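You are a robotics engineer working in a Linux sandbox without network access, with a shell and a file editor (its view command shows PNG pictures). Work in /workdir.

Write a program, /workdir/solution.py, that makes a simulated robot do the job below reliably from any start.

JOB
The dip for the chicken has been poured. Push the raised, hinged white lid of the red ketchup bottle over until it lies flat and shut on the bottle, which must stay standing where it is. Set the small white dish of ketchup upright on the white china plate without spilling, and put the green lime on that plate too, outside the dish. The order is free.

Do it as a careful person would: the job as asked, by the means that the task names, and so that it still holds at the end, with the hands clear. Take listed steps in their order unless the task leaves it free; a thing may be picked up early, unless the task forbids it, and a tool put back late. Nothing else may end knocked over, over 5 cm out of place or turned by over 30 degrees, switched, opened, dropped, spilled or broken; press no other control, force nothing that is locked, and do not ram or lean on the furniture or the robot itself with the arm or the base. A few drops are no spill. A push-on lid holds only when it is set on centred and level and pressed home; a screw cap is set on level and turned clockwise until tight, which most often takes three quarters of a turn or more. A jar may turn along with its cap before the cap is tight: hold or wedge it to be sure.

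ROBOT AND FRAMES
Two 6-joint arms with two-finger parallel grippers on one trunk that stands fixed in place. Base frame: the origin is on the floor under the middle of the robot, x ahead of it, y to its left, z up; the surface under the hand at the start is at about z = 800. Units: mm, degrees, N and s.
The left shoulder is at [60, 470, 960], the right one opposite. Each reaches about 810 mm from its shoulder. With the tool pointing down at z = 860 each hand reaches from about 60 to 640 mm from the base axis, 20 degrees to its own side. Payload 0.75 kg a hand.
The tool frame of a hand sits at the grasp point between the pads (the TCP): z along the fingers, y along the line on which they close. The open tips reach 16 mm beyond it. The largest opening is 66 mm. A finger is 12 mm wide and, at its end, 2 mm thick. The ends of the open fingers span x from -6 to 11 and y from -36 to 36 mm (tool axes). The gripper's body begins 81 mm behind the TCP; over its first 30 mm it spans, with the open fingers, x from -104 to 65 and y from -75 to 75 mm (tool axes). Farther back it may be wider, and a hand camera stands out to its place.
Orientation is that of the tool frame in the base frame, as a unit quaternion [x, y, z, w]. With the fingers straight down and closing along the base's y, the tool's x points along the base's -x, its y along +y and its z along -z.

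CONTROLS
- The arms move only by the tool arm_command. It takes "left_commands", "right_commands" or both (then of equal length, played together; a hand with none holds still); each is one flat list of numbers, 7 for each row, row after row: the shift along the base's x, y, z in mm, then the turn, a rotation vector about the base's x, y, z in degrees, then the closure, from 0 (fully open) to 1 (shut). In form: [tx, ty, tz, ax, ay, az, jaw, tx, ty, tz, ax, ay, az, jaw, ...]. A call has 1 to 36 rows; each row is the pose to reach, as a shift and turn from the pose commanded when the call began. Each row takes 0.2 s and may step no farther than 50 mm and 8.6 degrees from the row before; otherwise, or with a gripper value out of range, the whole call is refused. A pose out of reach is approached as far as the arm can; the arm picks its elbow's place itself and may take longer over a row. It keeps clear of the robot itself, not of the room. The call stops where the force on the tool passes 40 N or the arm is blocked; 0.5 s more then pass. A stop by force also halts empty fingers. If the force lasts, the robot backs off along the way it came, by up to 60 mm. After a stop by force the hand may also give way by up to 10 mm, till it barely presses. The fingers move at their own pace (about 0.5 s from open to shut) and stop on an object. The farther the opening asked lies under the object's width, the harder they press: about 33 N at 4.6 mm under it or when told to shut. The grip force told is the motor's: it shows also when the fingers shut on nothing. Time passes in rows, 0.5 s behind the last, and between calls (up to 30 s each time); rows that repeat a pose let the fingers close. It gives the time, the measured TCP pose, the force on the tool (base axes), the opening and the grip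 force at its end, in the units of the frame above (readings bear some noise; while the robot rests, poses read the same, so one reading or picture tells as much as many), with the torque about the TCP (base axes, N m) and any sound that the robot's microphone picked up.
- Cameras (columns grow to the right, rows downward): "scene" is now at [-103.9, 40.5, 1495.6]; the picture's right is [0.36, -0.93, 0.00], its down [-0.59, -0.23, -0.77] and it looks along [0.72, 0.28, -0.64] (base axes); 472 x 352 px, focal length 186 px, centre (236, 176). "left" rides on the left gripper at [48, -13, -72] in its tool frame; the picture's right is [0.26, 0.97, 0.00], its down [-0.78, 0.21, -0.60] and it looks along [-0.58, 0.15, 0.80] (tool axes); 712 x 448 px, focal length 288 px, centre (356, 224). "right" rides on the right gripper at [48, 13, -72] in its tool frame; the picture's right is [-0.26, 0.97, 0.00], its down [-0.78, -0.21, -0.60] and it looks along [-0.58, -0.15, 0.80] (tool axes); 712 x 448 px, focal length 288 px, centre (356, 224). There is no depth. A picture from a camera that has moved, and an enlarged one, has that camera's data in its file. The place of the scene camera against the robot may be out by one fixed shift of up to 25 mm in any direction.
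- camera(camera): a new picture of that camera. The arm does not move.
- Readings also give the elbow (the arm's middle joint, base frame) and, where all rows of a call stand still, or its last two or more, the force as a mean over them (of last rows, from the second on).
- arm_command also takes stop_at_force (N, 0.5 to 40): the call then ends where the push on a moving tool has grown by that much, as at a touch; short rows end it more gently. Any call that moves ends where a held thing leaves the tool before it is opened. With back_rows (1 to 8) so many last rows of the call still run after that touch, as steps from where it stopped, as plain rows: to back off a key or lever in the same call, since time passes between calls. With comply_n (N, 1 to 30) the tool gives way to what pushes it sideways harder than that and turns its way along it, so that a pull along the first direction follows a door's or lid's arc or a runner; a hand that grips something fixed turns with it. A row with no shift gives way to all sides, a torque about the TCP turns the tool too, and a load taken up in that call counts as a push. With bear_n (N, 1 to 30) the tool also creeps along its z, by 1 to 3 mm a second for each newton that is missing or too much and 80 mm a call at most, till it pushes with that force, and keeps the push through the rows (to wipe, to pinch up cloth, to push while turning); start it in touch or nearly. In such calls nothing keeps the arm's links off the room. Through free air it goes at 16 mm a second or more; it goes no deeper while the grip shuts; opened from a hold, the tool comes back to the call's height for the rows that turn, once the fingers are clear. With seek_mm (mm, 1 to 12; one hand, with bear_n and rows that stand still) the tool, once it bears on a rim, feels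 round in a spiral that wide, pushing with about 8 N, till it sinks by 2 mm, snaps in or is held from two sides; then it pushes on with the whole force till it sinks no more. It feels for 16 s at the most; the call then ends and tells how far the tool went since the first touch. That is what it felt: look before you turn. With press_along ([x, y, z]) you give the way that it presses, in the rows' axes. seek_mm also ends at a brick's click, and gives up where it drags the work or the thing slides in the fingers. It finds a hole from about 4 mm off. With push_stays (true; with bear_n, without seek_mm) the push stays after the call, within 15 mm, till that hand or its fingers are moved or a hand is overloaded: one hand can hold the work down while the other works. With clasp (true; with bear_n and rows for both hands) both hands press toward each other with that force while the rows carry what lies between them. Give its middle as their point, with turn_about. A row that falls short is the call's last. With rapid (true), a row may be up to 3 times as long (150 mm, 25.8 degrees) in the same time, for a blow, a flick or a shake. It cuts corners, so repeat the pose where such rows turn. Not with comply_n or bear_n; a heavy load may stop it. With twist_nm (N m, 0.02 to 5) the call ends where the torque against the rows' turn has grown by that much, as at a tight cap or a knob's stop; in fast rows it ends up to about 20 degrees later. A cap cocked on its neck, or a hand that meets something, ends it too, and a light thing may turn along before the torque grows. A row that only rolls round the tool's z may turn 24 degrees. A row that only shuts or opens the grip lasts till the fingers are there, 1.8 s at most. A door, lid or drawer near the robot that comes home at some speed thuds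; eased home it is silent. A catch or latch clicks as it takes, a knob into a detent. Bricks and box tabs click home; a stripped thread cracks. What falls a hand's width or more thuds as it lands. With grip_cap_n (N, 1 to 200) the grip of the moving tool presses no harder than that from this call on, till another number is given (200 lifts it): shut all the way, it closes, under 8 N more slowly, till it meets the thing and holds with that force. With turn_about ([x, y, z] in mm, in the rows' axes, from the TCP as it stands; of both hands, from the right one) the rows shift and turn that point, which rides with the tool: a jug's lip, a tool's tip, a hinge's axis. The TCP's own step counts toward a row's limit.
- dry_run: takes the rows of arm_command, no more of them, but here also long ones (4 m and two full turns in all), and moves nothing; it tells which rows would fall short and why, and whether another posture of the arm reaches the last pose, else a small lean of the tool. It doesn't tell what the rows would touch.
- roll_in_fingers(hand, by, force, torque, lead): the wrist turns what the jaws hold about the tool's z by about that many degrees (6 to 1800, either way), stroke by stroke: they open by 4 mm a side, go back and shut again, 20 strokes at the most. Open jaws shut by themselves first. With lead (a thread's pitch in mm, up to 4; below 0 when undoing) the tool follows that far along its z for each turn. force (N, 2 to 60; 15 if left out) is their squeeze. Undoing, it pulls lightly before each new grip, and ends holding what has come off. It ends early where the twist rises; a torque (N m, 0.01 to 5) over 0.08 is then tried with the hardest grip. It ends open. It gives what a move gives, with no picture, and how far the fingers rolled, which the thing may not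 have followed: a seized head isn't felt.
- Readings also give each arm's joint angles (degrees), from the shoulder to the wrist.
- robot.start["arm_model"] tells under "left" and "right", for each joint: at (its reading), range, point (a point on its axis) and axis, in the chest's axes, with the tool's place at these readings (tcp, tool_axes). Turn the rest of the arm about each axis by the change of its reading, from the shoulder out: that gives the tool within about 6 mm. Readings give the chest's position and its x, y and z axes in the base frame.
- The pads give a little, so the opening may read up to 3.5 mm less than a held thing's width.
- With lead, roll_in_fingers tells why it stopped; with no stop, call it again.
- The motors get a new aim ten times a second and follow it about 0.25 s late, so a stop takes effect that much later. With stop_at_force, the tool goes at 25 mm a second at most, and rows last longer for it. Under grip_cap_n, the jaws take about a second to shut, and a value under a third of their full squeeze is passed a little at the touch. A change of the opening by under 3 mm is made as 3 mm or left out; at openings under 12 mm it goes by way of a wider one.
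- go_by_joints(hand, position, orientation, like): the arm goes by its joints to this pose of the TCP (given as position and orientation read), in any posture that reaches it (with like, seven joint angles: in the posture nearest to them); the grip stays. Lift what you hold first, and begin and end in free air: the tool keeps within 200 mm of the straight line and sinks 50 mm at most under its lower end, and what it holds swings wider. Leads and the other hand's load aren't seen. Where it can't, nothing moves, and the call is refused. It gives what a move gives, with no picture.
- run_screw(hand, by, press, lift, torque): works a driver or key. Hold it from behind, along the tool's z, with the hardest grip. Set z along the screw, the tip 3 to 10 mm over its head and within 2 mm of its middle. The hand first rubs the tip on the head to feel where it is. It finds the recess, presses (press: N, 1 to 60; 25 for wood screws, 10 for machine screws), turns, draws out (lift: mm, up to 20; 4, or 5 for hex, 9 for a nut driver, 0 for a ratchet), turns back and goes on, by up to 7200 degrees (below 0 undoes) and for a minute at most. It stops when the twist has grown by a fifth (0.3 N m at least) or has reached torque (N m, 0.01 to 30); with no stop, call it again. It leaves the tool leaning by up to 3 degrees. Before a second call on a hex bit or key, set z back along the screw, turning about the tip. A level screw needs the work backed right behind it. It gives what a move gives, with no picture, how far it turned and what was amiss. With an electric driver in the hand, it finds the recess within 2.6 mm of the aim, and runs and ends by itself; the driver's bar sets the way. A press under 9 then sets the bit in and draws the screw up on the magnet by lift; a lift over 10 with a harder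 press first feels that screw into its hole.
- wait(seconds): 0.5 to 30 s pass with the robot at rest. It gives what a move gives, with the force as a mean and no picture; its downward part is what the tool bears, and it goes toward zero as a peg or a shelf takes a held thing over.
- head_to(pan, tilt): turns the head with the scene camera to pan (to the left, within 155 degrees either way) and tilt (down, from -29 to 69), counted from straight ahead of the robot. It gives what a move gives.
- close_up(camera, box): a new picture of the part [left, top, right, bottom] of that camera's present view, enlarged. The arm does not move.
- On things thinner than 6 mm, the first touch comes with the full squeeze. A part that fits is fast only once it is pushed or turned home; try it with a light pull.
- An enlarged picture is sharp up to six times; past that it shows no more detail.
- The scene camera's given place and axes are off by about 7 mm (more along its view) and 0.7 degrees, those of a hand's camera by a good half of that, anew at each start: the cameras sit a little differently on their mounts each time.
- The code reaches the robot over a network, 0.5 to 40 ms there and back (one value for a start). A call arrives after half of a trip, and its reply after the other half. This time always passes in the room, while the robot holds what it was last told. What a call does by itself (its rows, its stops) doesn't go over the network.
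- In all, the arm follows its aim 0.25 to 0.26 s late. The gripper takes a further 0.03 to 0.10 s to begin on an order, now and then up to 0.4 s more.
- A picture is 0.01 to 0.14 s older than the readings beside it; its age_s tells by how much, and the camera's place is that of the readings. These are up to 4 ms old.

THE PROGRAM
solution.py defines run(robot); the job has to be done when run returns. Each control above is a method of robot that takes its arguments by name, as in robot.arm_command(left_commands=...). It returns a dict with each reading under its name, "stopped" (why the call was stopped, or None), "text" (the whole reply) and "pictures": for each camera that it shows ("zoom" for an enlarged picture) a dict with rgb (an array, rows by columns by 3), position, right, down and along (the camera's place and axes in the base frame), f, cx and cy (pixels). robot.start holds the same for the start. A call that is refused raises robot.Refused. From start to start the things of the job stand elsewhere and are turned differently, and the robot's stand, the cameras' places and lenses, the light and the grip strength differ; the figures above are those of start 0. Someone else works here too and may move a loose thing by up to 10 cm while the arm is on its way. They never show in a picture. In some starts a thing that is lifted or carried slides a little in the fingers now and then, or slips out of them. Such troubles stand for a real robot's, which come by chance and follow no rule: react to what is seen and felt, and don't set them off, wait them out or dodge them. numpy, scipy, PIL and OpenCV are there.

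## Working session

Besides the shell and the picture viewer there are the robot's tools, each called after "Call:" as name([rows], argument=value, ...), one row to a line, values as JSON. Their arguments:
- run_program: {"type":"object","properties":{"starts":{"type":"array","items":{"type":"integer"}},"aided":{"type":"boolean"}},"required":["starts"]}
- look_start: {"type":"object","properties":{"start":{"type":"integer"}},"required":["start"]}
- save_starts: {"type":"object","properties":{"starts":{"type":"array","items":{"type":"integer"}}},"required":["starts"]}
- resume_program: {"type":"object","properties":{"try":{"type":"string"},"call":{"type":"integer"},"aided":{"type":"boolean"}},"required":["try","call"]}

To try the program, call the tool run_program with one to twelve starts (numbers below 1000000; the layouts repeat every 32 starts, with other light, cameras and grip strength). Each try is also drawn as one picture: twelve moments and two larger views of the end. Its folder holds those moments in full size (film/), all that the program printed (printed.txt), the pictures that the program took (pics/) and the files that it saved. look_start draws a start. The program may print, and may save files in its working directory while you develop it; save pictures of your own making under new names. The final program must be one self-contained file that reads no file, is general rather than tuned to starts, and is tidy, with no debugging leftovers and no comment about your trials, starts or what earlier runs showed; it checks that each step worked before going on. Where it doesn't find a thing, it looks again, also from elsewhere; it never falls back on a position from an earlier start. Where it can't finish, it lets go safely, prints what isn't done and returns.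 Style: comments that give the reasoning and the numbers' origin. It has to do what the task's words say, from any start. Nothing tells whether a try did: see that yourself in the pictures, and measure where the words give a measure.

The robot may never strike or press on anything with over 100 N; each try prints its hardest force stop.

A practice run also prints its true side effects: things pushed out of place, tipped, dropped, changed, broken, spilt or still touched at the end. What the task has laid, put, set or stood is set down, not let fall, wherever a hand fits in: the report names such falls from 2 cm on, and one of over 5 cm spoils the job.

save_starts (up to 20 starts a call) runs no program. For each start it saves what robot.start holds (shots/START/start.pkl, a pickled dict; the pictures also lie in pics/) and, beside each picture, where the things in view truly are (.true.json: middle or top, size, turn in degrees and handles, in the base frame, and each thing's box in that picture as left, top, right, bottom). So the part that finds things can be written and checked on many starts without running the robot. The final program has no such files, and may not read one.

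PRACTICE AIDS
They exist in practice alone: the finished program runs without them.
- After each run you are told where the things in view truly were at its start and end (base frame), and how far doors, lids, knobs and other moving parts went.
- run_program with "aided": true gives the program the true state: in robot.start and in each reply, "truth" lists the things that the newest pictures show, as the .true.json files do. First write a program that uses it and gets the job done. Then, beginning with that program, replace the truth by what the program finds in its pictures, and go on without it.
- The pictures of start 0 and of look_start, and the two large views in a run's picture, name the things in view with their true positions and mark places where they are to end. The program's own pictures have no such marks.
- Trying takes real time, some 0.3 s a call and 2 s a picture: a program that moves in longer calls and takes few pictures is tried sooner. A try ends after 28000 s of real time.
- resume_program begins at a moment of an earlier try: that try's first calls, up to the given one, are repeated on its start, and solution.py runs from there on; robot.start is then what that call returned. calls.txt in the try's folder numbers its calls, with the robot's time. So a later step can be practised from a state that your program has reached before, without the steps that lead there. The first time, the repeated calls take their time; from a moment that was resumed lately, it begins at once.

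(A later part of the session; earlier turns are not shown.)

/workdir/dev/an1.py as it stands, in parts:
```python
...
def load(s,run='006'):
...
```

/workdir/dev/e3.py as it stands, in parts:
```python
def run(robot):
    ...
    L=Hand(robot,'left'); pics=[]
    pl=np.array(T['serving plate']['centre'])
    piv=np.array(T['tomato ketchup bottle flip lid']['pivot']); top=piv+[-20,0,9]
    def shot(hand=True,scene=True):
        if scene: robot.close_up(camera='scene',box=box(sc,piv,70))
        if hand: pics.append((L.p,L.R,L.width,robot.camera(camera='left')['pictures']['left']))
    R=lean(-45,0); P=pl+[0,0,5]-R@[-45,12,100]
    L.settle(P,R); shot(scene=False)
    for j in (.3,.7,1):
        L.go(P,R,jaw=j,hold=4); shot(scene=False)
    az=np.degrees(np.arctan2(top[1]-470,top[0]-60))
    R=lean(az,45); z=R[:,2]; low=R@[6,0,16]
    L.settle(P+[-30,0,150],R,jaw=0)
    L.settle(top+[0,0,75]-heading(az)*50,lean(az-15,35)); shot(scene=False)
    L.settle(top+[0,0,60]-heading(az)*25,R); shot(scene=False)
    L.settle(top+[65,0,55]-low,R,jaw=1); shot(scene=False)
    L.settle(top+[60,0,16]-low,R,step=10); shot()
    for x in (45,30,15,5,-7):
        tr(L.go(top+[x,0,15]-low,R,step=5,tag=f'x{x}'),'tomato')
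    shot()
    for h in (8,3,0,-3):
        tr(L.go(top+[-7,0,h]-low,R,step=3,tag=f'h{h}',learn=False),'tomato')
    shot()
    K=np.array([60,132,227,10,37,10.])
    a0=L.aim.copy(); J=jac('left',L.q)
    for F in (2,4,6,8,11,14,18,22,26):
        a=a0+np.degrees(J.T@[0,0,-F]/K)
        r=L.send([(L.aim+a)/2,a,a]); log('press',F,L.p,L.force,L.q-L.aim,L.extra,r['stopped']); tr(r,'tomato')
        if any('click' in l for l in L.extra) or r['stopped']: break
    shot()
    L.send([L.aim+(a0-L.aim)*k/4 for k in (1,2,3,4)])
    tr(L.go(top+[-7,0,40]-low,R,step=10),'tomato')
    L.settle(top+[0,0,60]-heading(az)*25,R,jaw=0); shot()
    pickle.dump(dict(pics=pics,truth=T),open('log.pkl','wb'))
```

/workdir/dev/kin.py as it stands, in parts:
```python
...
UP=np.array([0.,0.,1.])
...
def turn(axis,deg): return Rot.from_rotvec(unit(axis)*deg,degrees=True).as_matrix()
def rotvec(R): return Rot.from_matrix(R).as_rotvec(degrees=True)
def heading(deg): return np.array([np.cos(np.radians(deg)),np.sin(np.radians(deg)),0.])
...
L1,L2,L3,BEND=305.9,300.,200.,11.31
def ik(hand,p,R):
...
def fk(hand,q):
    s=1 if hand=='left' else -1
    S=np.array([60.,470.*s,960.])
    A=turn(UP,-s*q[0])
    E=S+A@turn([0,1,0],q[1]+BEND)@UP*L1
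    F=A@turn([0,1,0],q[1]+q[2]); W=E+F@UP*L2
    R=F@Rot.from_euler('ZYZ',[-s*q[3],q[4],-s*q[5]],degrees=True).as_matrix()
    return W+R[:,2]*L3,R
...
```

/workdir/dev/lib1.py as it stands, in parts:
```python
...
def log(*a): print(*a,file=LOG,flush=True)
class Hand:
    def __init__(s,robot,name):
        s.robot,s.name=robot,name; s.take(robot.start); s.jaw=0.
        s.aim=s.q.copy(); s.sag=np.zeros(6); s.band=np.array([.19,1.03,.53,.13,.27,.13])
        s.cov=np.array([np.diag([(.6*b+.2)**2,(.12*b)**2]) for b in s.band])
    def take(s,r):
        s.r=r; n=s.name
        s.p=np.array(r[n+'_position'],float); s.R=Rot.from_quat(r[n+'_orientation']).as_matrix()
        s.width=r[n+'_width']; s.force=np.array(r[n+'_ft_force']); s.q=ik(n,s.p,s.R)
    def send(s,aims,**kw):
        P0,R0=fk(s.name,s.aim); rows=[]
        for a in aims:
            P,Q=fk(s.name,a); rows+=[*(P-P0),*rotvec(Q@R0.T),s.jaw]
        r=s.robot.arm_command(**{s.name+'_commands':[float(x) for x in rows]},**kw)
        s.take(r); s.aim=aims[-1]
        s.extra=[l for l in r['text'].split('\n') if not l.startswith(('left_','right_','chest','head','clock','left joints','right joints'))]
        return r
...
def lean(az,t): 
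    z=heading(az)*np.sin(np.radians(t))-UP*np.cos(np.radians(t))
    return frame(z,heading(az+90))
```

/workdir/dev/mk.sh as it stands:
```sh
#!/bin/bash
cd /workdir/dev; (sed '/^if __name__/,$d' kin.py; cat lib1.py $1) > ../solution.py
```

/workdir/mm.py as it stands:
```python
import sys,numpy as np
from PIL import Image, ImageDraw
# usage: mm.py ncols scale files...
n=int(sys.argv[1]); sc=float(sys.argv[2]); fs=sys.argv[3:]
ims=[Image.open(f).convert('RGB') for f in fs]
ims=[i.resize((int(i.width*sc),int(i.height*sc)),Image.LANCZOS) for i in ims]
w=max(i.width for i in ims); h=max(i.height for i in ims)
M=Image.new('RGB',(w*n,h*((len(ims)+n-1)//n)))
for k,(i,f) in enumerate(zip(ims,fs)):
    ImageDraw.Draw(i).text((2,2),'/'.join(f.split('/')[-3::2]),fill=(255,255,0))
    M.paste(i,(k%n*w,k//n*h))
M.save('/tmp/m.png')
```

```bash
cd /workdir; cat runs/007_start0/log.txt; python3 mm.py 3 .9 $(ls runs/007_start0/pics/*_left.png | tail -n +2)
```

```text
 t=2.8 to [439.7 115.3 917. ] err [-2.4  4.  -7.5] [0.2 1.1 0.2] F [-15.3  13.3  -1.6] w 66.0 q [43 36 65  1 80 -2] way [-1  1 -1 -1 -1 -1] eq [-0.38  0.1   1.3   0.62 -0.39 -0.31] band [1.03 0.54]  
  settle t=3.7 to [439.7 115.3 917. ] err [ 0.1 -0.3 -0.1] [-0.3  0.2 -0.2] F [-2.4  3.3 -9. ] w 66.0 q [43 36 64  0 80 -2] way [ 1 -1 -1 -1  1  1] eq [-0.12  0.06 -0.09  0.37  0.02 -0.36] band [1.03 0.54]  
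 t=5.3 to [439.7 115.3 917. ] err [-1.9  1.2 -0.7] [ 0.4  0.4 -0.1] F [ 18.3 -16.7   1.6] w 46.0 q [43 36 64  0 81 -2] way [ 1 -1  1 -1  0  1] eq [ 0.05  0.02  0.1  -0.01  0.5  -0.08] band [1.03 0.51]  
 t=6.9 to [439.7 115.3 917. ] err [ 1.6 -0.9  3.1] [-0.2 -0.5  0.2] F [-5.4  4.  -7.7] w 20.0 q [43 36 64  0 80 -2] way [-1  0 -1  0 -1  1] eq [ 0.03 -0.14 -0.36 -0.21 -0.04  0.29] band [1.03 0.46]  
 t=8.5 to [439.7 115.3 917. ] err [-0.5  0.9 -1. ] [0.  0.1 0.2] F [ 3.6 -4.   5.2] w 0.0 q [43 36 64  0 80 -2] way [ 0  1  1  1  0 -1] eq [-0.05 -0.09  0.36  0.04 -0.16  0.17] band [1.03 0.39]  
 t=11.3 to [ 409.7  115.3 1067. ] err [-0.3 -0.2  5. ] [-0.  -0.1 -0.8] F [ 12.  -11.6   5. ] w 65.8 q [ 41   1  98  17  38 -24] way [-1 -1  1  1 -1 -1] eq [-0.23 -0.11 -0.8   0.75  1.07 -1.24] band [1.02 0.4 ]  
  settle t=12.2 to [ 409.7  115.3 1067. ] err [-0.6 -1.6 -1.9] [-0.1  0.  -0.3] F [ 3.  -1.3  7.4] w 65.8 q [ 42   1  99  16  37 -23] way [ 1  1  1 -1 -1  1] eq [ 0.07  0.2   0.16  0.61 -0.32 -0.66] band [0.94 0.4 ]  
  settle t=13.2 to [ 409.7  115.3 1067. ] err [ 0.2  1.3 -0.4] [0.  0.2 0.2] F [ 0.  -2.9 -7.9] w 65.8 q [ 41   1  99  16  37 -22] way [-1 -1 -1 -1  1  1] eq [-0.14 -0.06  0.09  0.03  0.14  0.17] band [0.92 0.4 ]  
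  settle t=14.1 to [ 409.7  115.3 1067. ] err [ 1.5 -0.7  1. ] [-0.3 -0.4 -0.2] F [-6.1  6.  -0.2] w 65.8 q [ 42   1  99  16  37 -23] way [ 1  1 -1  0 -1 -1] eq [-0.12  0.1  -0.09  0.46 -0.4  -0.7 ] band [0.9  0.38]  
 t=16.1 to [ 421.4  -47.  1081. ] err [ 1.4 -1.2 -6.2] [ 0.4 -0.1  1.5] F [-18.3  24.9 -13.1] w 65.8 q [ 52  39  35   9  73 -17] way [ 1  1 -1 -1  1  1] eq [ 0.38  0.08  0.95 -1.34 -1.02  1.67] band [0.9  0.39]  
  settle t=17.0 to [ 421.4  -47.  1081. ] err [-0.3  0.1  6.7] [-0.2 -0.2  0. ] F [ 1.6 -4.  -0.4] w 65.8 q [ 52  39  33  11  75 -18] way [-1 -1 -1  1  1 -1] eq [ 0.03  0.34 -1.84 -0.12  1.14  0.25] band [0.95 0.38]  
  settle t=17.9 to [ 421.4  -47.  1081. ] err [ 0.5 -0.7 -3.3] [0.1 0.1 0.1] F [ 17.1 -24.5  11. ] w 65.8 q [ 52  39  35  11  73 -18] way [ 0 -1  1  1 -1 -1] eq [ 0.02  0.2   0.23 -0.05 -0.27  0.05] band [0.96 0.36]  
  settle t=18.9 to [ 421.4  -47.  1081. ] err [-0.4 -0.5 -0.2] [ 0.   0.3 -0.5] F [ 15.5 -20.4   8.1] w 65.8 q [ 52  39  33  11  74 -19] way [ 0 -1 -1  1  1 -1] eq [-0.12  0.53 -0.98  0.52  0.76 -0.39] band [0.98 0.31]  
 t=20.5 to [ 435.7  -67.5 1066. ] err [-0.6 -0.8 -5.6] [ 0.3 -0.2 -0.4] F [ 17.9 -24.5   7.9] w 65.8 q [55 34 51  0 50  0] way [ 1 -1  1 -1 -1  1] eq [ 0.09  0.06  0.89 -0.05 -0.8  -0.41] band [0.98 0.3 ]  
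  settle t=21.4 to [ 435.7  -67.5 1066. ] err [-1.1  0.1 -2. ] [ 0.2  0.3 -0. ] F [-3.   2.6 -8.9] w 65.8 q [55 34 51  0 51  0] way [-1 -1 -1  1  1  1] eq [0.03 0.   0.22 0.19 0.11 0.  ] band [0.98 0.32]  
  settle t=22.4 to [ 435.7  -67.5 1066. ] err [0.6 0.2 0.4] [-0.2  0.1  0.2] F [ 5.1 -7.4 -2.9] w 65.8 q [55 34 51  0 51  0] way [ 0  0 -1 -1 -1  0] eq [-0.06 -0.04  0.05  0.04 -0.14  0.18] band [0.98 0.32]  
```

View /tmp/m.png

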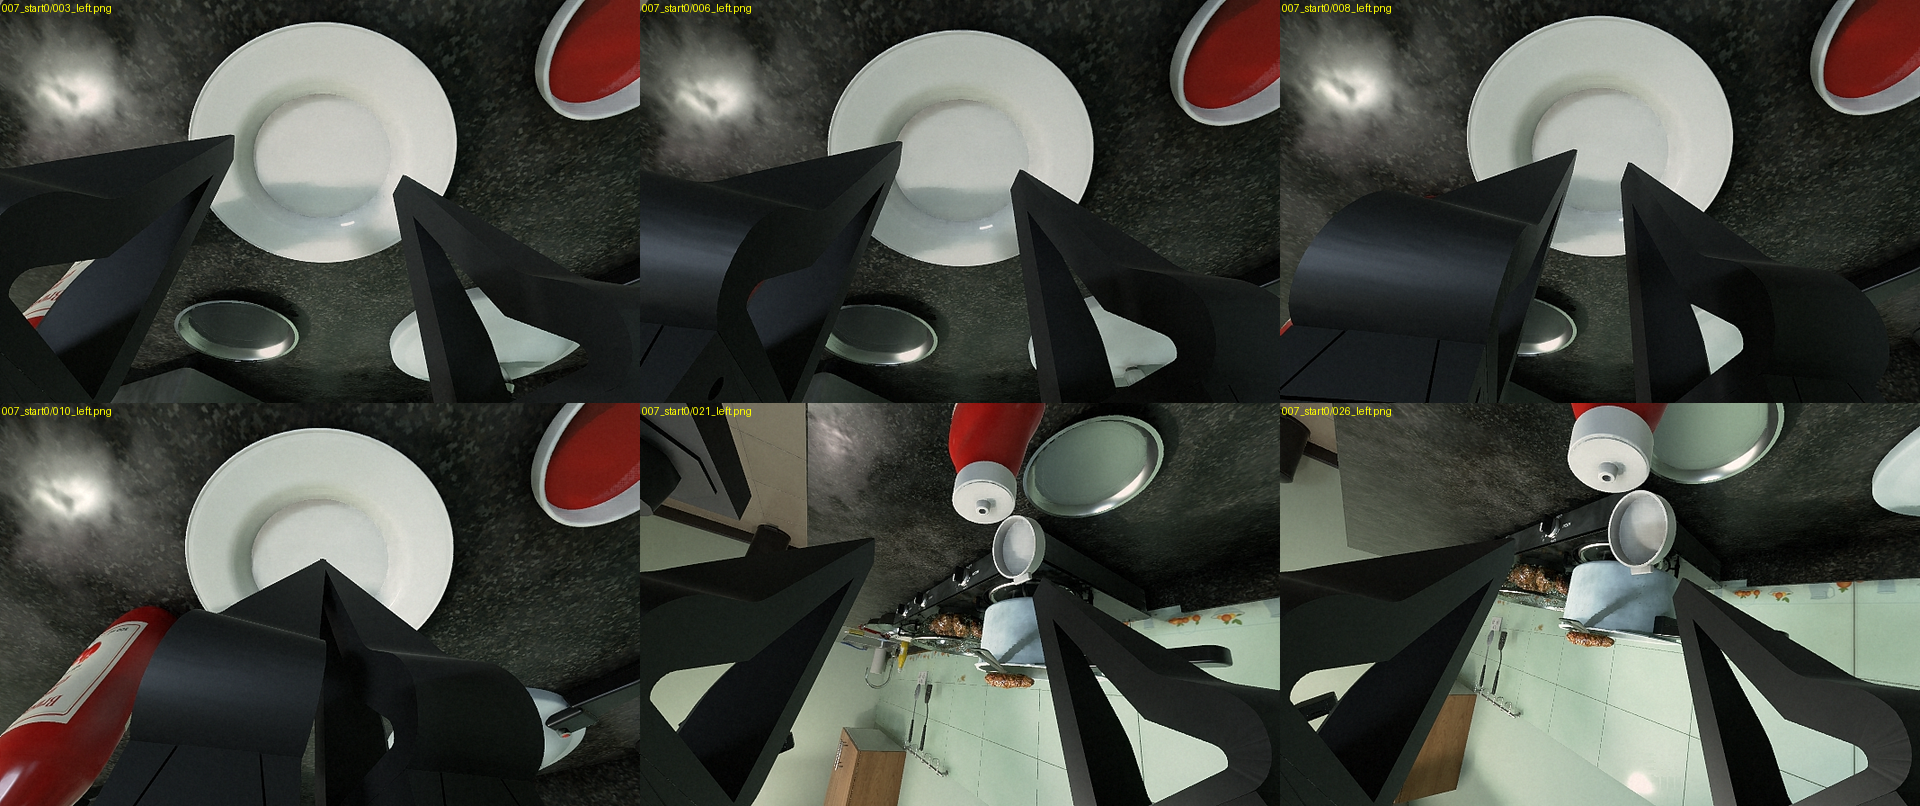

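```bash
cd /workdir/dev; cat > e4.py <<'E'
def run(robot):
    L=Hand(robot,'left')
    for P,R in ((np.array([420,0,1080.]),lean(-52,50)),(np.array([420,250,900.]),lean(-30,18)@turn(UP,90))):
        def sync():
            r=robot.go_by_joints(hand='left',position=list(P),orientation=list(Rot.from_matrix(R).as_quat())); L.take(r); L.aim=ik('left',P,R)
            log('sync',L.aim,'lag',L.q-L.aim,'err',L.p-P,r['clock'],[l for l in r['text'].split('\n') if not l.startswith(('left_','right_','chest','head','clock','left joints','right joints'))])
        sync(); a0=L.aim.copy()
        band=np.array([.19,1.03,.53,.13,.27,.13])
        for k in [1,2,3,2.5,2,1.5,1,.75,.5,.25,0,-1,-2,-3,-1.0,-.75,-.5,3,1,1,1,-3,0]:
            a=a0+band*k*[1,1,-1,1,1,1]
            L.send([a,a]); log(f'{k:5.2f}','q',(L.q-a0),'lag',L.q-L.aim,L.force)
        r=robot.wait(seconds=10); L.take(r); log('wait',L.q-a0)
        sync()
E
./mk.sh e4.py
```

```text
(no output)
```

Call:
run_program(starts=[0])

```text
start 0: the program ran to its end; ended at 70 s after 52 calls; force stops 0; side effects: none; picture: runs/008_start0/film.png
truly, at the start (base frame, mm): tomato ketchup bottle flip lid middle [481.0, -88.0, 1014.0], turned to 110.0 degrees (shut 0.0, open 150.0); dip dish middle [495.0, 276.0, 815.0], turned -70.0 degrees; serving plate middle [480.0, 92.0, 812.0], turned -90.0 degrees; lime middle [349.0, 246.0, 823.0], turned 93.0 degrees; tomato ketchup bottle middle [450.0, -88.0, 898.0], turned -90.0 degrees; fried drumstick middle [665.0, -612.0, 936.0], turned -90.0 degrees; middle burner knob middle [617.0, -680.0, 858.0], turned to -0.0 degrees (shut 0.0, open 170.0)
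truly, at the end (base frame, mm): tomato ketchup bottle flip lid middle [481.0, -88.0, 1014.0], turned to 110.0 degrees (shut 0.0, open 150.0); dip dish middle [495.0, 276.0, 815.0], turned -70.0 degrees; serving plate middle [480.0, 92.0, 812.0], turned -90.0 degrees; lime middle [349.0, 246.0, 823.0], turned 93.0 degrees; garlic bulb middle [590.0, 407.0, 826.0], turned -90.0 degrees; top left unit drawer middle [610.0, 335.0, 680.0], slid to 0.0 (shut 0.0, open 595.0); onion middle [640.0, 482.0, 839.0], turned -90.0 degrees; tomato ketchup bottle middle [450.0, -88.0, 898.0], turned -90.0 degrees; second left unit drawer middle [610.0, 335.0, 543.0], slid to 0.0 (shut 0.0, open 595.0); fried drumstick middle [665.0, -612.0, 936.0], turned -90.0 degrees; middle burner knob middle [617.0, -680.0, 858.0], turned to -0.0 degrees (shut 0.0, open 170.0); pressure cooker lid middle [815.0, 206.0, 832.0], turned -65.0 degrees; whistle weight middle [850.0, 132.0, 864.0], turned -65.0 degrees
truly, parts that move: tomato ketchup bottle flip lid turns from 0 (shut) to 150 (open) degrees: 110 at the start, 110 to 110 on the way, 110 at the end; middle burner knob turns from 0 (shut) to 170 (open) degrees: -0 at the start, -0 to -0 on the way, -0 at the end; top left unit drawer slides from 0 (shut) to 595 (open) mm: 0 at the start, 0 to 0 on the way, 0 at the end; second left unit drawer slides from 0 (shut) to 595 (open) mm: 0 at the start, 0 to 0 on the way, 0 at the end
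```

```bash
cd /workdir; cat runs/008_start0/log.txt
```

```text
sync [52.74 15.88 78.63 -0.98 35.5   1.27] lag [-0.27  0.28  0.04  0.38  0.51  0.03] err [ 1.2  1.8 -4.6] 2.2 []
 1.00 q [ 0.1   1.34  0.09 -0.11  0.46  0.32] lag [-0.09  0.31  0.62 -0.24  0.19  0.19] [-8.6 12.5 -4.9]
 2.00 q [ 0.19  2.52 -0.43  0.15  0.65  0.32] lag [-0.19  0.46  0.63 -0.11  0.11  0.06] [-10.2  15.5  -6.4]
 3.00 q [ 0.37  3.39 -0.69  0.4   0.79  0.14] lag [-0.2   0.3   0.9   0.01 -0.02 -0.25] [-11.6  15.4  -5. ]
 2.50 q [ 0.39  3.41 -0.8   0.15  0.91  0.41] lag [-0.08  0.84  0.53 -0.18  0.23  0.09] [-0.8  2.8  0.3]
 2.00 q [ 0.39  3.41 -0.81  0.15  0.93  0.41] lag [ 0.01  1.35  0.25 -0.11  0.39  0.15] [ 2.5 -2.1  0.5]
 1.50 q [ 0.4   3.4  -0.79  0.13  0.92  0.43] lag [ 0.12  1.85  0.   -0.06  0.51  0.24] [ 3.8 -6.3 -0.8]
 1.00 q [ 0.34  3.39 -0.49  0.27  0.64  0.19] lag [0.15 2.36 0.04 0.14 0.37 0.06] [ 12.7 -17.9   3.9]
 0.75 q [ 0.34  3.22 -0.4   0.22  0.59  0.17] lag [ 0.2   2.44 -0.    0.12  0.39  0.07] [  9.6 -15.3   1.2]
 0.50 q [ 0.23  2.89 -0.12  0.22  0.17 -0.  ] lag [ 0.14  2.37  0.15  0.16  0.04 -0.07] [ 12.5 -18.3   4.9]
 0.25 q [ 0.19  2.86 -0.31  0.28  0.39 -0.08] lag [ 0.14  2.6  -0.18  0.25  0.32 -0.12] [ 10.1 -15.6   1.5]
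 0.00 q [ 0.1   2.5  -0.09  0.42  0.25 -0.3 ] lag [ 0.1   2.5  -0.09  0.42  0.25 -0.3 ] [  8.8 -14.   -0.3]
-1.00 q [-0.13  1.56  0.16  0.23  0.27 -0.43] lag [ 0.06  2.59 -0.37  0.36  0.54 -0.3 ] [  9.5 -13.9   0.7]
-2.00 q [-0.3   0.41  1.01  0.11 -0.32 -0.63] lag [ 0.08  2.47 -0.05  0.37  0.22 -0.37] [ 12.  -18.1   5.1]
-3.00 q [-0.58 -0.73  1.46 -0.18 -0.45 -0.36] lag [-0.01  2.36 -0.13  0.21  0.36  0.03] [  9.3 -13.9   1.8]
-1.00 q [-0.19 -0.68  1.27 -0.7  -0.3   0.32] lag [ 0.    0.35  0.74 -0.57 -0.03  0.45] [-10.3  15.5  -7.9]
-0.75 q [-0.16 -0.66  1.23 -0.73 -0.28  0.36] lag [-0.02  0.11  0.83 -0.63 -0.07  0.46] [-5.7  7.7  0. ]
-0.50 q [-0.23 -0.28  1.19  0.39 -0.33 -0.67] lag [-0.14  0.23  0.93  0.46 -0.2  -0.6 ] [-8.6 11.7 -4.3]
 3.00 q [ 0.42  3.34 -0.68  0.38  0.64  0.26] lag [-0.15  0.25  0.91 -0.01 -0.17 -0.13] [-11.9  16.2  -5.8]
 1.00 q [ 0.31  3.36 -0.34  0.28  0.27 -0.07] lag [ 0.12  2.33  0.19  0.15 -0.   -0.2 ] [ 12.  -17.9   4.4]
 1.00 q [ 0.3   3.35 -0.32  0.29  0.26 -0.09] lag [ 0.11  2.32  0.21  0.16 -0.01 -0.22] [ 10.7 -16.4   4.1]
 1.00 q [ 0.28  3.32 -0.27  0.31  0.24 -0.11] lag [ 0.09  2.29  0.26  0.18 -0.03 -0.24] [ 10.4 -16.1   2.9]
-3.00 q [-0.38 -0.84  1.58 -0.18 -0.36 -0.44] lag [ 0.19  2.25 -0.01  0.21  0.45 -0.05] [ 10.  -13.9   2.8]
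 0.00 q [-0.1   0.31  0.82 -0.27  0.04  0.33] lag [-0.1   0.31  0.82 -0.27  0.04  0.33] [-11.3  15.1  -7.3]
wait [-0.    0.48  0.47 -0.2   0.05  0.22]
sync [52.74 15.88 78.63 -0.98 35.5   1.27] lag [ 0.05  0.52  0.39 -0.46  0.18  0.47] err [ 0.1  0.6 -8.9] 35.2 []
sync [ 31.67   8.69 112.92  -0.8   40.4  -87.8 ] lag [ 0.41  2.   -0.15 -0.48 -0.28  1.02] err [ -1.4  -1.4 -13.6] 37.0 []
 1.00 q [ 0.3   1.89 -0.02 -0.19  0.    0.3 ] lag [ 0.11  0.86  0.51 -0.32 -0.27  0.17] [-2.4  1.3 -1.3]
 2.00 q [ 0.24  2.23 -0.28  0.19  0.45  0.09] lag [-0.14  0.17  0.78 -0.07 -0.09 -0.17] [-12.    7.9  -1.4]
 3.00 q [ 0.38  3.34 -0.79  0.4   0.47  0.18] lag [-0.19  0.25  0.8   0.01 -0.34 -0.21] [-12.    8.4  -1.2]
 2.50 q [ 0.4   3.35 -0.84  0.21  0.72  0.43] lag [-0.08  0.77  0.48 -0.11  0.05  0.1 ] [0.2 1.3 1.2]
 2.00 q [ 0.41  3.32 -0.79  0.13  0.55  0.5 ] lag [ 0.03  1.26  0.27 -0.13  0.01  0.24] [ 7.  -5.1 -0.1]
 1.50 q [ 0.29  3.38 -0.86  0.38  0.61 -0.05] lag [ 0.01  1.83 -0.07  0.19  0.21 -0.25] [ 5.1 -4.7 -5.1]
 1.00 q [ 0.32  3.12 -0.83 -0.07  0.67  0.18] lag [ 0.13  2.09 -0.3  -0.2   0.4   0.05] [11.7 -8.  -4.8]
 0.75 q [ 0.31  2.63 -0.17 -0.13  0.09  0.21] lag [ 0.17  1.86  0.23 -0.23 -0.12  0.12] [12.8 -9.4 -1.8]
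 0.50 q [ 0.3   2.53 -0.3  -0.1   0.31  0.08] lag [ 0.2   2.02 -0.03 -0.17  0.17  0.02] [10.  -7.8 -3.7]
 0.25 q [ 0.26  2.43 -0.24 -0.    0.25 -0.03] lag [ 0.21  2.17 -0.11 -0.04  0.18 -0.06] [ 7.1 -6.3 -5.5]
 0.00 q [ 0.28  1.97  0.09 -0.21  0.08  0.4 ] lag [ 0.28  1.97  0.09 -0.21  0.08  0.4 ] [10.6 -7.7 -3. ]
-1.00 q [ 0.05  0.99  0.34 -0.19 -0.03 -0.06] lag [ 0.24  2.02 -0.19 -0.06  0.24  0.07] [12.8 -9.3 -3. ]
-2.00 q [-0.31 -0.    0.81  0.1  -0.12 -0.71] lag [ 0.07  2.06 -0.25  0.36  0.42 -0.45] [12.1 -9.  -1. ]
-3.00 q [-0.38 -1.06  1.5  -0.53 -0.67 -0.34] lag [ 0.19  2.03 -0.09 -0.14  0.14  0.05] [12.1 -8.6 -1.1]
-1.00 q [-0.37 -0.79  1.3  -0.2  -0.46 -0.36] lag [-0.18  0.24  0.77 -0.07 -0.19 -0.23] [-11.6   8.8  -1.4]
-0.75 q [-0.39 -0.52  1.21 -0.21 -0.38 -0.37] lag [-0.25  0.25  0.81 -0.11 -0.18 -0.27] [-11.    7.3   1. ]
-0.50 q [-0.31 -0.31  1.1  -0.33 -0.39 -0.2 ] lag [-0.21  0.21  0.84 -0.27 -0.26 -0.14] [-8.4  5.4  2.5]
 3.00 q [ 0.37  3.22 -0.67  0.23  0.52 -0.03] lag [-0.2   0.13  0.92 -0.16 -0.29 -0.42] [-11.    8.2  -0.6]
 1.00 q [ 0.22  2.97 -0.62  0.27  0.46 -0.04] lag [ 0.03  1.94 -0.09  0.14  0.19 -0.17] [13.2 -9.2 -2. ]
 1.00 q [ 0.22  2.96 -0.58  0.27  0.43 -0.05] lag [ 0.03  1.93 -0.05  0.14  0.16 -0.18] [12.1 -8.6 -3.6]
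 1.00 q [ 0.2   2.93 -0.53  0.28  0.42 -0.07] lag [ 0.01  1.9  -0.    0.15  0.15 -0.2 ] [11.5 -8.3 -2.8]
-3.00 q [-0.29 -1.08  1.49 -0.44 -0.57 -0.22] lag [ 0.28  2.01 -0.1  -0.05  0.24  0.17] [12.4 -9.2 -0.7]
 0.00 q [-0.18  0.31  0.49 -0.11  0.24 -0.19] lag [-0.18  0.31  0.49 -0.11  0.24 -0.19] [-11.    8.9  -1.5]
wait [-0.01  0.39  0.2  -0.23  0.29 -0.04]
sync [ 31.67   8.69 112.92  -0.8   40.4  -87.8 ] lag [-0.01  0.4   0.21 -0.23  0.27 -0.04] err [-1.9  1.9 -4.4] 70.0 []
```

```bash
cd /workdir/dev; cat > an5.py <<'E'
import pickle,numpy as np,kin
from kin import *
from scipy.optimize import least_squares
np.set_printoptions(precision=3,suppress=True,linewidth=200)
for hand in('left','right'):
  rows=[]
  if hand=='left':
    for s in (0,6,26,22):
      for e in pickle.load(open(f'../runs/006_start{s}/log.pkl','rb'))['log']: rows.append((e['r'],e.get('pic')))
  for s in range(32):
    d=pickle.load(open(f'../shots/{s}/start.pkl','rb')); rows.append((d,d['pictures'][hand]))
  def res(x,full=False):
    kin.L1,kin.L2,kin.L3,kin.BEND=x[:4]; A=[];B=[]
    for r,pic in rows:
        p,R=fk(hand,np.array(r[hand+'_joint angles'])[[0,1,3,4,5,6]]); p=p+x[4:7]
        A.append(np.r_[p-r[hand+'_position'],rotvec(R@Rot.from_quat(r[hand+'_orientation']).as_matrix().T)*3])
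        if pic: B.append(np.r_[p+R@x[7:10]-pic['position'],3*rotvec(R@Rot.from_rotvec(x[10:13],degrees=True).as_matrix()@np.array([pic['right'],pic['down'],pic['along']]))])
    return (np.array(A),np.array(B)) if full else np.r_[np.ravel(A),np.ravel(B),(x[:7]-[305.9,300,200,11.31,0,0,0])*(.1 if hand=='left' else 3)]
  o=least_squares(res,[305.9,300,200,11.31,0,0,0,48,-13 if hand=='left' else 13,-72,-20,-30,-70 if hand=='left' else -100]); print(o.x)
  A,B=res(o.x,True); print(A.std(0),B.std(0),A.mean(0)); print(Rot.from_rotvec(o.x[10:13],degrees=True).as_matrix().T)
E
python3 an5.py
```

```text
[305.506 300.044 199.672  11.226   0.122  -0.      0.265  48.396 -12.729 -72.139 -31.199 -24.007  72.36 ]
[0.239 0.236 0.283 0.198 0.213 0.184] [0.485 0.455 0.381 0.172 0.177 0.184] [-0.015  0.066 -0.024  0.063  0.056 -0.118]
[[ 0.257  0.966  0.   ]
 [-0.775  0.206 -0.597]
 [-0.577  0.153  0.802]]
[ 305.96   300.021  199.964   11.241   -0.016   -0.042    0.033   48.384   12.76   -72.429   58.952   76.635 -231.325]
[0.151 0.2   0.218 0.14  0.207 0.155] [0.561 0.493 0.171 0.165 0.171 0.168] [ 0.005  0.012 -0.01  -0.005  0.103  0.151]
[[-0.257  0.966 -0.   ]
 [-0.775 -0.206 -0.597]
 [-0.577 -0.153  0.802]]
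```

```bash
cd /workdir/dev; sed -i 's/L1,L2,L3,BEND=.*/L1,L2,L3,BEND=305.9,300.,199.8,11.25/' kin.py; python3 - <<'E'
s=open('lib1.py').read()
a=s.index('class Hand'); b=s.index('def jac')
s=s[:a]+'''BAND=np.array([.17,1.0,.5,.1,.22,.1]); FINE=np.array([.08,.08,.12,.4,.25,.4]); NOISE=np.array([.07,.1,.13,.3,.17,.3])
def droop(q):
    up,fore=np.sin(np.radians([q[1]+BEND,q[1]+q[2]])); return np.array([0,1.7*up+.62*fore,.4*fore,0,.1,0])
DATA=[]
class Hand:
    def __init__(s,robot,name):
        s.robot,s.name=robot,name; s.take(robot.start); s.jaw=0.
        s.sag=np.zeros(6); s.band=BAND.copy()
        s.cov=np.array([np.diag([.2**2,(.1*b)**2]) for b in s.band])
        s.sync()
    def sync(s):
        p,R=s.p+[0,0,5],s.R
        s.take(s.robot.go_by_joints(hand=s.name,position=list(p),orientation=list(Rot.from_matrix(R).as_quat()))); s.aim=ik(s.name,p,R)
    def take(s,r):
        s.r=r; n=s.name
        s.p=np.array(r[n+'_position'],float); s.R=Rot.from_quat(r[n+'_orientation']).as_matrix()
        s.width=r[n+'_width']; s.force=np.array(r[n+'_ft_force']); s.q=np.array(r[n+'_joint angles'])[[0,1,3,4,5,6]]
    def send(s,aims,**kw):
        P0,R0=fk(s.name,s.aim); rows=[]
        for a in aims:
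            P,Q=fk(s.name,a); rows+=[*(P-P0),*rotvec(Q@R0.T),s.jaw]
        r=s.robot.arm_command(**{s.name+'_commands':[float(x) for x in rows]},**kw)
        s.take(r); s.aim=aims[-1]
        s.extra=[l for l in r['text'].split('\\n') if not l.startswith(('left_','right_','chest','head','clock','left joints','right joints'))]
        return r
    def grip(s,jaw,n=3,**kw):
        s.jaw=jaw; return s.send([s.aim]*n,**kw)
    def path(s,poses,step=22.,astep=5.,jaw=None,hold=1,tag='',learn=True,**kw):
        if jaw is not None: s.jaw=jaw
        seq=[];p,R=s.p,s.R
        for P,Q in poses:
            P=np.array(P,float); w=rotvec(Q@R.T)
            n=int(max(np.linalg.norm(P-p)/step,np.linalg.norm(w)/astep))+1
            seq+=[ik(s.name,p+(P-p)*i/n,Rot.from_rotvec(w*i/n,degrees=True).as_matrix()@R) for i in range(1,n+1)]
            p,R=P,Q
        q0=s.q.copy(); q=s.q.copy(); aim=s.aim.copy(); way=np.zeros(6); run=np.zeros(6); aims=[]
        for g in seq:
            d=np.sign(g-q); m=(abs(g-q)>FINE)|(d==way)
            run=np.where(m,np.where(d==way,run,0)+abs(g-q),run)
            way=np.where(m,d,way); q=np.where(m,g,q); aim=np.where(m,g-droop(g)-s.sag+d*s.band,aim); aims.append(aim)
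        aims+=aims[-1:]*hold
        for k in range(0,len(aims),36):
            r=s.send(aims[k:k+36],**kw)
        lag=s.q-s.aim-droop(s.q); travel=np.linalg.norm((s.q-q0)[1:5])
        DATA.append((s.q,s.q-s.aim,way,run,s.q-q0,learn))
        if learn:
          for i in range(6):
            C=s.cov[i]; C[0,0]+=(.004*travel+.02)**2
            if way[i]:
                H=np.array([1,-way[i]]); K=C@H/(H@C@H+NOISE[i]**2); e=lag[i]-(s.sag[i]-way[i]*s.band[i])
                s.sag[i]+=K[0]*e; s.band[i]+=K[1]*e; s.cov[i]=C-np.outer(K,H@C)
        log(f'{tag} t={r["clock"]} to',P.round(1),'err',(s.p-P).round(1),rotvec(s.R@Q.T).round(1),'F',s.force,'w',s.width,'q',s.q.round().astype(int),'way',way.astype(int),'sag',s.sag[[1,2]],'band',s.band[[1,2]],r['stopped'] or '',s.extra or '')
        return r
    def go(s,P,Q=None,**kw): return s.path([(P,s.R if Q is None else Q)],**kw)
    def settle(s,P,Q,n=2,tol=1.5,**kw):
        r=s.go(P,Q,**kw)
        for i in range(n):
            if np.linalg.norm(P-s.p)<tol: break
            r=s.go(P,Q,tag='  settle')
        return r
'''+s[b:]
open('lib1.py','w').write(s)
s=open('e3.py').read()
s=s.replace("R=lean(az,45); z=","R=lean(az,62); z=").replace("[65,0,55]","[75,0,45]").replace("[60,0,16]","[72,0,16]").replace("L.go(P,R,jaw=j,hold=4)","L.grip(j,4)").replace("(.3,.7,1)","(.35,1)").replace("lean(az-15,35)","lean(az-15,45)").replace("top+[0,0,60]-heading(az)*25,R","top+[0,0,50]-heading(az)*45,lean(az,45)").replace("truth=T)","truth=T,data=DATA)").replace("K=np.array([60,132,227,10,37,10.])","K=np.array([150,140,215,10,37,10.])")
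open('e3.py','w').write(s)
E
./mk.sh e3.py
```

```text
(no output)
```

Call:
run_program(starts=[0], aided=true)

```text
start 0: the program crashed; ended at 43 s after 45 calls; force stops 0; side effects: ketchup lid is still touched; picture: runs/009_start0/film.png
truly, at the start (base frame, mm): tomato ketchup bottle flip lid middle [481.0, -88.0, 1014.0], turned to 110.0 degrees (shut 0.0, open 150.0); dip dish middle [495.0, 276.0, 815.0], turned -70.0 degrees; serving plate middle [480.0, 92.0, 812.0], turned -90.0 degrees; lime middle [349.0, 246.0, 823.0], turned 93.0 degrees; tomato ketchup bottle middle [450.0, -88.0, 898.0], turned -90.0 degrees; fried drumstick middle [665.0, -612.0, 936.0], turned -90.0 degrees; middle burner knob middle [617.0, -680.0, 858.0], turned to -0.0 degrees (shut 0.0, open 170.0)
truly, at the end (base frame, mm): tomato ketchup bottle flip lid middle [450.0, -88.0, 1000.0], turned to -0.0 degrees (shut 0.0, open 150.0); dip dish middle [495.0, 276.0, 815.0], turned -70.0 degrees; serving plate middle [480.0, 92.0, 812.0], turned -90.0 degrees; lime middle [349.0, 246.0, 823.0], turned 93.0 degrees; tomato ketchup bottle middle [450.0, -88.0, 898.0], turned -90.0 degrees; raw chicken plate middle [635.0, -143.0, 809.0], turned -90.0 degrees; skimmer middle [674.0, -355.0, 1054.0], turned 136.0 degrees; pressure cooker middle [764.0, -297.0, 993.0], turned -83.0 degrees; pan support middle [750.0, -361.0, 912.0], turned -87.0 degrees; fried drumstick middle [665.0, -612.0, 936.0], turned -90.0 degrees; middle burner knob middle [617.0, -680.0, 858.0], turned to -0.0 degrees (shut 0.0, open 170.0); left burner knob middle [625.0, -450.0, 858.0], turned to -0.0 degrees (shut 0.0, open 170.0)
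truly, parts that move: tomato ketchup bottle flip lid turns from 0 (shut) to 150 (open) degrees: 110 at the start, -0 to 110 on the way, -0 at the end; middle burner knob turns from 0 (shut) to 170 (open) degrees: -0 at the start, -0 to -0 on the way, -0 at the end; top left unit drawer slides from 0 (shut) to 595 (open) mm: 0 at the start, 0 to 0 on the way, 0 at the end; left burner knob turns from 0 (shut) to 170 (open) degrees: -0 at the start, -0 to -0 on the way, -0 at the end
Traceback (most recent call last):
  File "solution.py", line 145, in run
    tr(L.go(top+[-7,0,40]-low,R,step=10),'tomato')
       ~~~~^^^^^^^^^^^^^^^^^^^^^^^^^^^^^
  File "solution.py", line 90, in go
    def go(s,P,Q=None,**kw): return s.path([(P,s.R if Q is None else Q)],**kw)
                                    ~~~~~~^^^^^^^^^^^^^^^^^^^^^^^^^^^^^^^^^^^^
  File "solution.py", line 79, in path
    r=s.send(aims[k:k+36],**kw)
  File "solution.py", line 58, in send
    r=s.robot.arm_command(**{s.name+'_commands':[float(x) for x in rows]},**kw)
Refused: row 1 steps farther than a row can; nothing moved
```

```bash
cd /workdir; cat runs/009_start0/log.txt;  python3 mm.py 4 .65 $(ls runs/009_start0/pics/*_left.png | tail -n +5) runs/009_start0/pics/*zoom.png
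```

```text
 t=4.1 to [439.7 115.3 917. ] err [-0.2 -1.1  5.3] [-0.5 -0.4  0.1] F [-16.1  14.3  -1.1] w 66.0 q [43 35 64  0 80 -2] way [-1  1 -1  0 -1 -1] sag [-0.49  0.04] band [1.07 0.5 ]  
  settle t=5.1 to [439.7 115.3 917. ] err [ 1.5 -1.4  2.1] [-0.6 -0.5  0.1] F [-7.5  5.5  0.7] w 66.0 q [43 36 64  0 80 -2] way [0 1 0 0 0 0] sag [-0.54  0.04] band [1.07 0.5 ]  
  settle t=6.0 to [439.7 115.3 917. ] err [ 1.2 -0.5 -0.1] [-0.4 -0.2  0.1] F [-12.9  11.5  -1.4] w 66.0 q [43 36 64  0 80 -2] way [0 1 0 0 1 0] sag [-0.52  0.04] band [1.07 0.5 ]  
 t=12.6 to [ 409.7  115.3 1067. ] err [ 0.  -0.3 -4.6] [ 0.5  0.6 -0.1] F [ 12.3 -10.2   0.9] w 66.0 q [ 40  -3 113  55  16 -61] way [-1 -1  1  1 -1 -1] sag [-0.18 -0.03] band [1.1 0.5]  
  settle t=13.5 to [ 409.7  115.3 1067. ] err [ 0.1  0.4 -0.6] [-0.  -0.2  0. ] F [11.3 -9.6  0.6] w 66.0 q [ 40  -3 113  57  16 -63] way [ 0 -1  0  1 -1 -1] sag [-0.18 -0.03] band [1.1 0.5]  
 t=15.9 to [ 421.4  -47.  1081. ] err [-0.6 -0.7  0.6] [-0.1  0.2 -0.4] F [-14.6  20.  -10.8] w 66.0 q [ 51  29  55  17  54 -24] way [ 1  1 -1 -1  1  1] sag [ 0.04 -0.43] band [1.08 0.49]  
 t=17.5 to [ 424.2  -51.1 1056. ] err [-0.3  0.7 -3. ] [ 0.   0.4 -0.4] F [ 1.9 -2.2  6. ] w 66.0 q [55 28 62  1 45 -1] way [ 1  1  1 -1 -1  1] sag [ 0.02 -0.17] band [1.08 0.45]  
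  settle t=18.4 to [ 424.2  -51.1 1056. ] err [-0.  -0.9  1.2] [-0.3 -0.1 -0.1] F [-8.8 13.7 -4.7] w 66.0 q [55 28 61  0 45  0] way [ 1  0 -1 -1  0  1] sag [ 0.02 -0.22] band [1.08 0.44]  
 t=20.3 to [ 518.5  -78.7 1063.8] err [-1.2  0.4  3.7] [ 0.1 -0.2  0.1] F [-12.3  11.9  -2.3] w 0.0 q [ 49  40  48  11  30 -13] way [-1  1 -1  1 -1 -1] sag [-0.19 -0.19] band [1.08 0.44]  
  settle t=21.2 to [ 518.5  -78.7 1063.8] err [0.6 0.6 2.8] [-0.3 -0.3 -0. ] F [-11.4  10.7  -1.2] w 0.0 q [ 48  40  48  12  30 -14] way [-1  1  0  1  0 -1] sag [-0.29 -0.19] band [1.08 0.44]  
  settle t=22.2 to [ 518.5  -78.7 1063.8] err [0.2 0.1 1.5] [-0.2  0.1 -0. ] F [-12.3  15.6  -3.8] w 0.0 q [ 48  40  48  12  30 -13] way [1 1 0 0 1 1] sag [-0.32 -0.19] band [1.08 0.44]  
 t=23.8 to [ 515.5  -78.7 1034.8] err [ 0.7  0.2 -2.4] [0.1 0.4 0.1] F [ 21.3 -21.9   3. ] w 0.0 q [ 49  40  54  13  25 -15] way [ 1 -1  1  1 -1 -1] sag [-0.21 -0.25] band [1.16 0.46]  
  settle t=24.7 to [ 515.5  -78.7 1034.8] err [-0.1 -0.1 -2.2] [0.2 0.2 0.2] F [ 17.6 -17.6   0.7] w 0.0 q [ 49  40  54  13  24 -15] way [ 0 -1  1  1 -1 -1] sag [-0.18 -0.26] band [1.18 0.46]  
  settle t=25.7 to [ 515.5  -78.7 1034.8] err [-0.2 -0.1 -2. ] [0.2 0.2 0.2] F [ 18.4 -17.1  -0.2] w 0.0 q [ 49  40  54  13  24 -15] way [ 0 -1  0  1  0 -1] sag [-0.15 -0.26] band [1.2  0.46]  
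x45 t=27.7 to [ 488.5  -78.7 1033.8] err [1.6 1.7 2.5] [-0.  -0.1  0.2] F [ 19.  -19.5   1.9] w 0.0 q [ 51  36  62  10  21 -12] way [ 1 -1  1 -1 -1  1] sag [-0.17 -0.31] band [1.19 0.46]  
      TRUE ip lid [472, -88, 1017] ang 87.9 | bottle [450, -88, 898] yaw -90.0 tilt 0
x30 t=29.2 to [ 473.5  -78.7 1033.8] err [-1.1 -0.6 -0.6] [ 0.2  0.  -0. ] F [ 17.6 -19.9   2.1] w 0.0 q [52 33 66  7 19 -8] way [ 1 -1  1 -1 -1  1] sag [-0.17 -0.3 ] band [1.19 0.46]  
      TRUE ip lid [459, -88, 1014] ang 46.3 | bottle [450, -88, 898] yaw -90.0 tilt 0
x15 t=30.6 to [ 458.5  -78.7 1033.8] err [-1.  -0.2 -1.5] [ 0.1 -0.1 -0. ] F [ 16.4 -19.6   1. ] w 0.0 q [54 32 70  4 17 -4] way [ 1 -1  1 -1 -1  1] sag [-0.15 -0.27] band [1.19 0.46]  
      TRUE ip lid [455, -88, 1010] ang 31.4 | bottle [450, -88, 898] yaw -90.0 tilt 0
x5 t=31.7 to [ 448.5  -78.7 1033.8] err [-1.3 -0.3 -0.6] [ 0.1 -0.1 -0. ] F [ 15.7 -19.8   1.5] w 0.0 q [55 30 72  1 16 -1] way [ 1 -1  1 -1 -1  1] sag [-0.14 -0.27] band [1.19 0.46]  
      TRUE ip lid [453, -88, 1009] ang 26.1 | bottle [450, -88, 898] yaw -90.0 tilt 0
x-7 t=33.1 to [ 436.5  -78.7 1033.8] err [ 0.4  0.4 -1.1] [ 0.2 -0.1  0. ] F [ 14.7 -19.7   1.4] w 0.0 q [56 29 74 -3 15  3] way [ 1 -1  1 -1 -1  1] sag [-0.12 -0.25] band [1.2  0.46]  
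      TRUE ip lid [452, -88, 1007] ang 19.2 | bottle [450, -88, 898] yaw -90.0 tilt 0
h8 t=34.3 to [ 436.5  -78.7 1026.8] err [-1.5 -0.7 -1.5] [-0.3  0.  -0.3] F [ 1.3 -2.8  6.2] w 0.0 q [56 29 75 -1 13  1] way [ 0  1  1  1 -1  0] sag [-0.12 -0.25] band [1.2  0.46]  
      TRUE ip lid [450, -88, 1002] ang 5.0 | bottle [450, -88, 898] yaw -90.0 tilt 0
h3 t=35.5 to [ 436.5  -78.7 1021.8] err [-1.6 -0.9  3.2] [-0.5 -0.  -0.4] F [ 4.3 -8.2  9.2] w 0.0 q [56 29 76 -1 13  1] way [ 0  1  1 -1  0  1] sag [-0.12 -0.25] band [1.2  0.46]  
      TRUE ip lid [450, -88, 1002] ang 4.6 | bottle [450, -88, 898] yaw -90.0 tilt 0
h0 t=36.8 to [ 436.5  -78.7 1018.8] err [-1.2 -1.3  6.2] [-1.1 -0.3 -0.2] F [ 0.9 -3.2  9.8] w 0.0 q [56 29 76 -1 12  1] way [ 0  1  1 -1 -1  1] sag [-0.12 -0.25] band [1.2  0.46]  
      TRUE ip lid [450, -88, 1002] ang 4.8 | bottle [450, -88, 898] yaw -90.0 tilt 0
h-3 t=38.4 to [ 436.5  -78.7 1015.8] err [-0.8 -1.2  8.9] [-1.  -0.6 -0.3] F [ 4.6 -4.4 11.7] w 0.0 q [56 29 76 -1 12  2] way [ 0  1  1 -1  0  1] sag [-0.12 -0.25] band [1.2  0.46]  
      TRUE ip lid [450, -88, 1002] ang 4.6 | bottle [450, -88, 898] yaw -90.0 tilt 0
press 2 [ 435.7  -79.5 1024.4] [ 3.1 -3.3 12.7] [-0.11 -0.72 -0.67  1.2  -0.73 -1.36] [] None
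      TRUE ip lid [450, -88, 1002] ang 4.0 | bottle [450, -88, 898] yaw -90.0 tilt 0
press 4 [ 436.   -78.9 1024.1] [ 0.1  1.2 13.3] [-0.21 -1.27 -0.92  1.49 -1.08 -1.66] [] None
      TRUE ip lid [450, -88, 1002] ang 3.5 | bottle [450, -88, 898] yaw -90.0 tilt 0
press 6 [ 436.1  -78.2 1022.5] [ 3.  -4.2 18.4] [-0.21 -1.81 -1.07  1.18 -1.43 -1.46] ['heard: click'] None
      TRUE ip lid [450, -88, 1000] ang -0.0 | bottle [450, -88, 898] yaw -90.0 tilt 0
```

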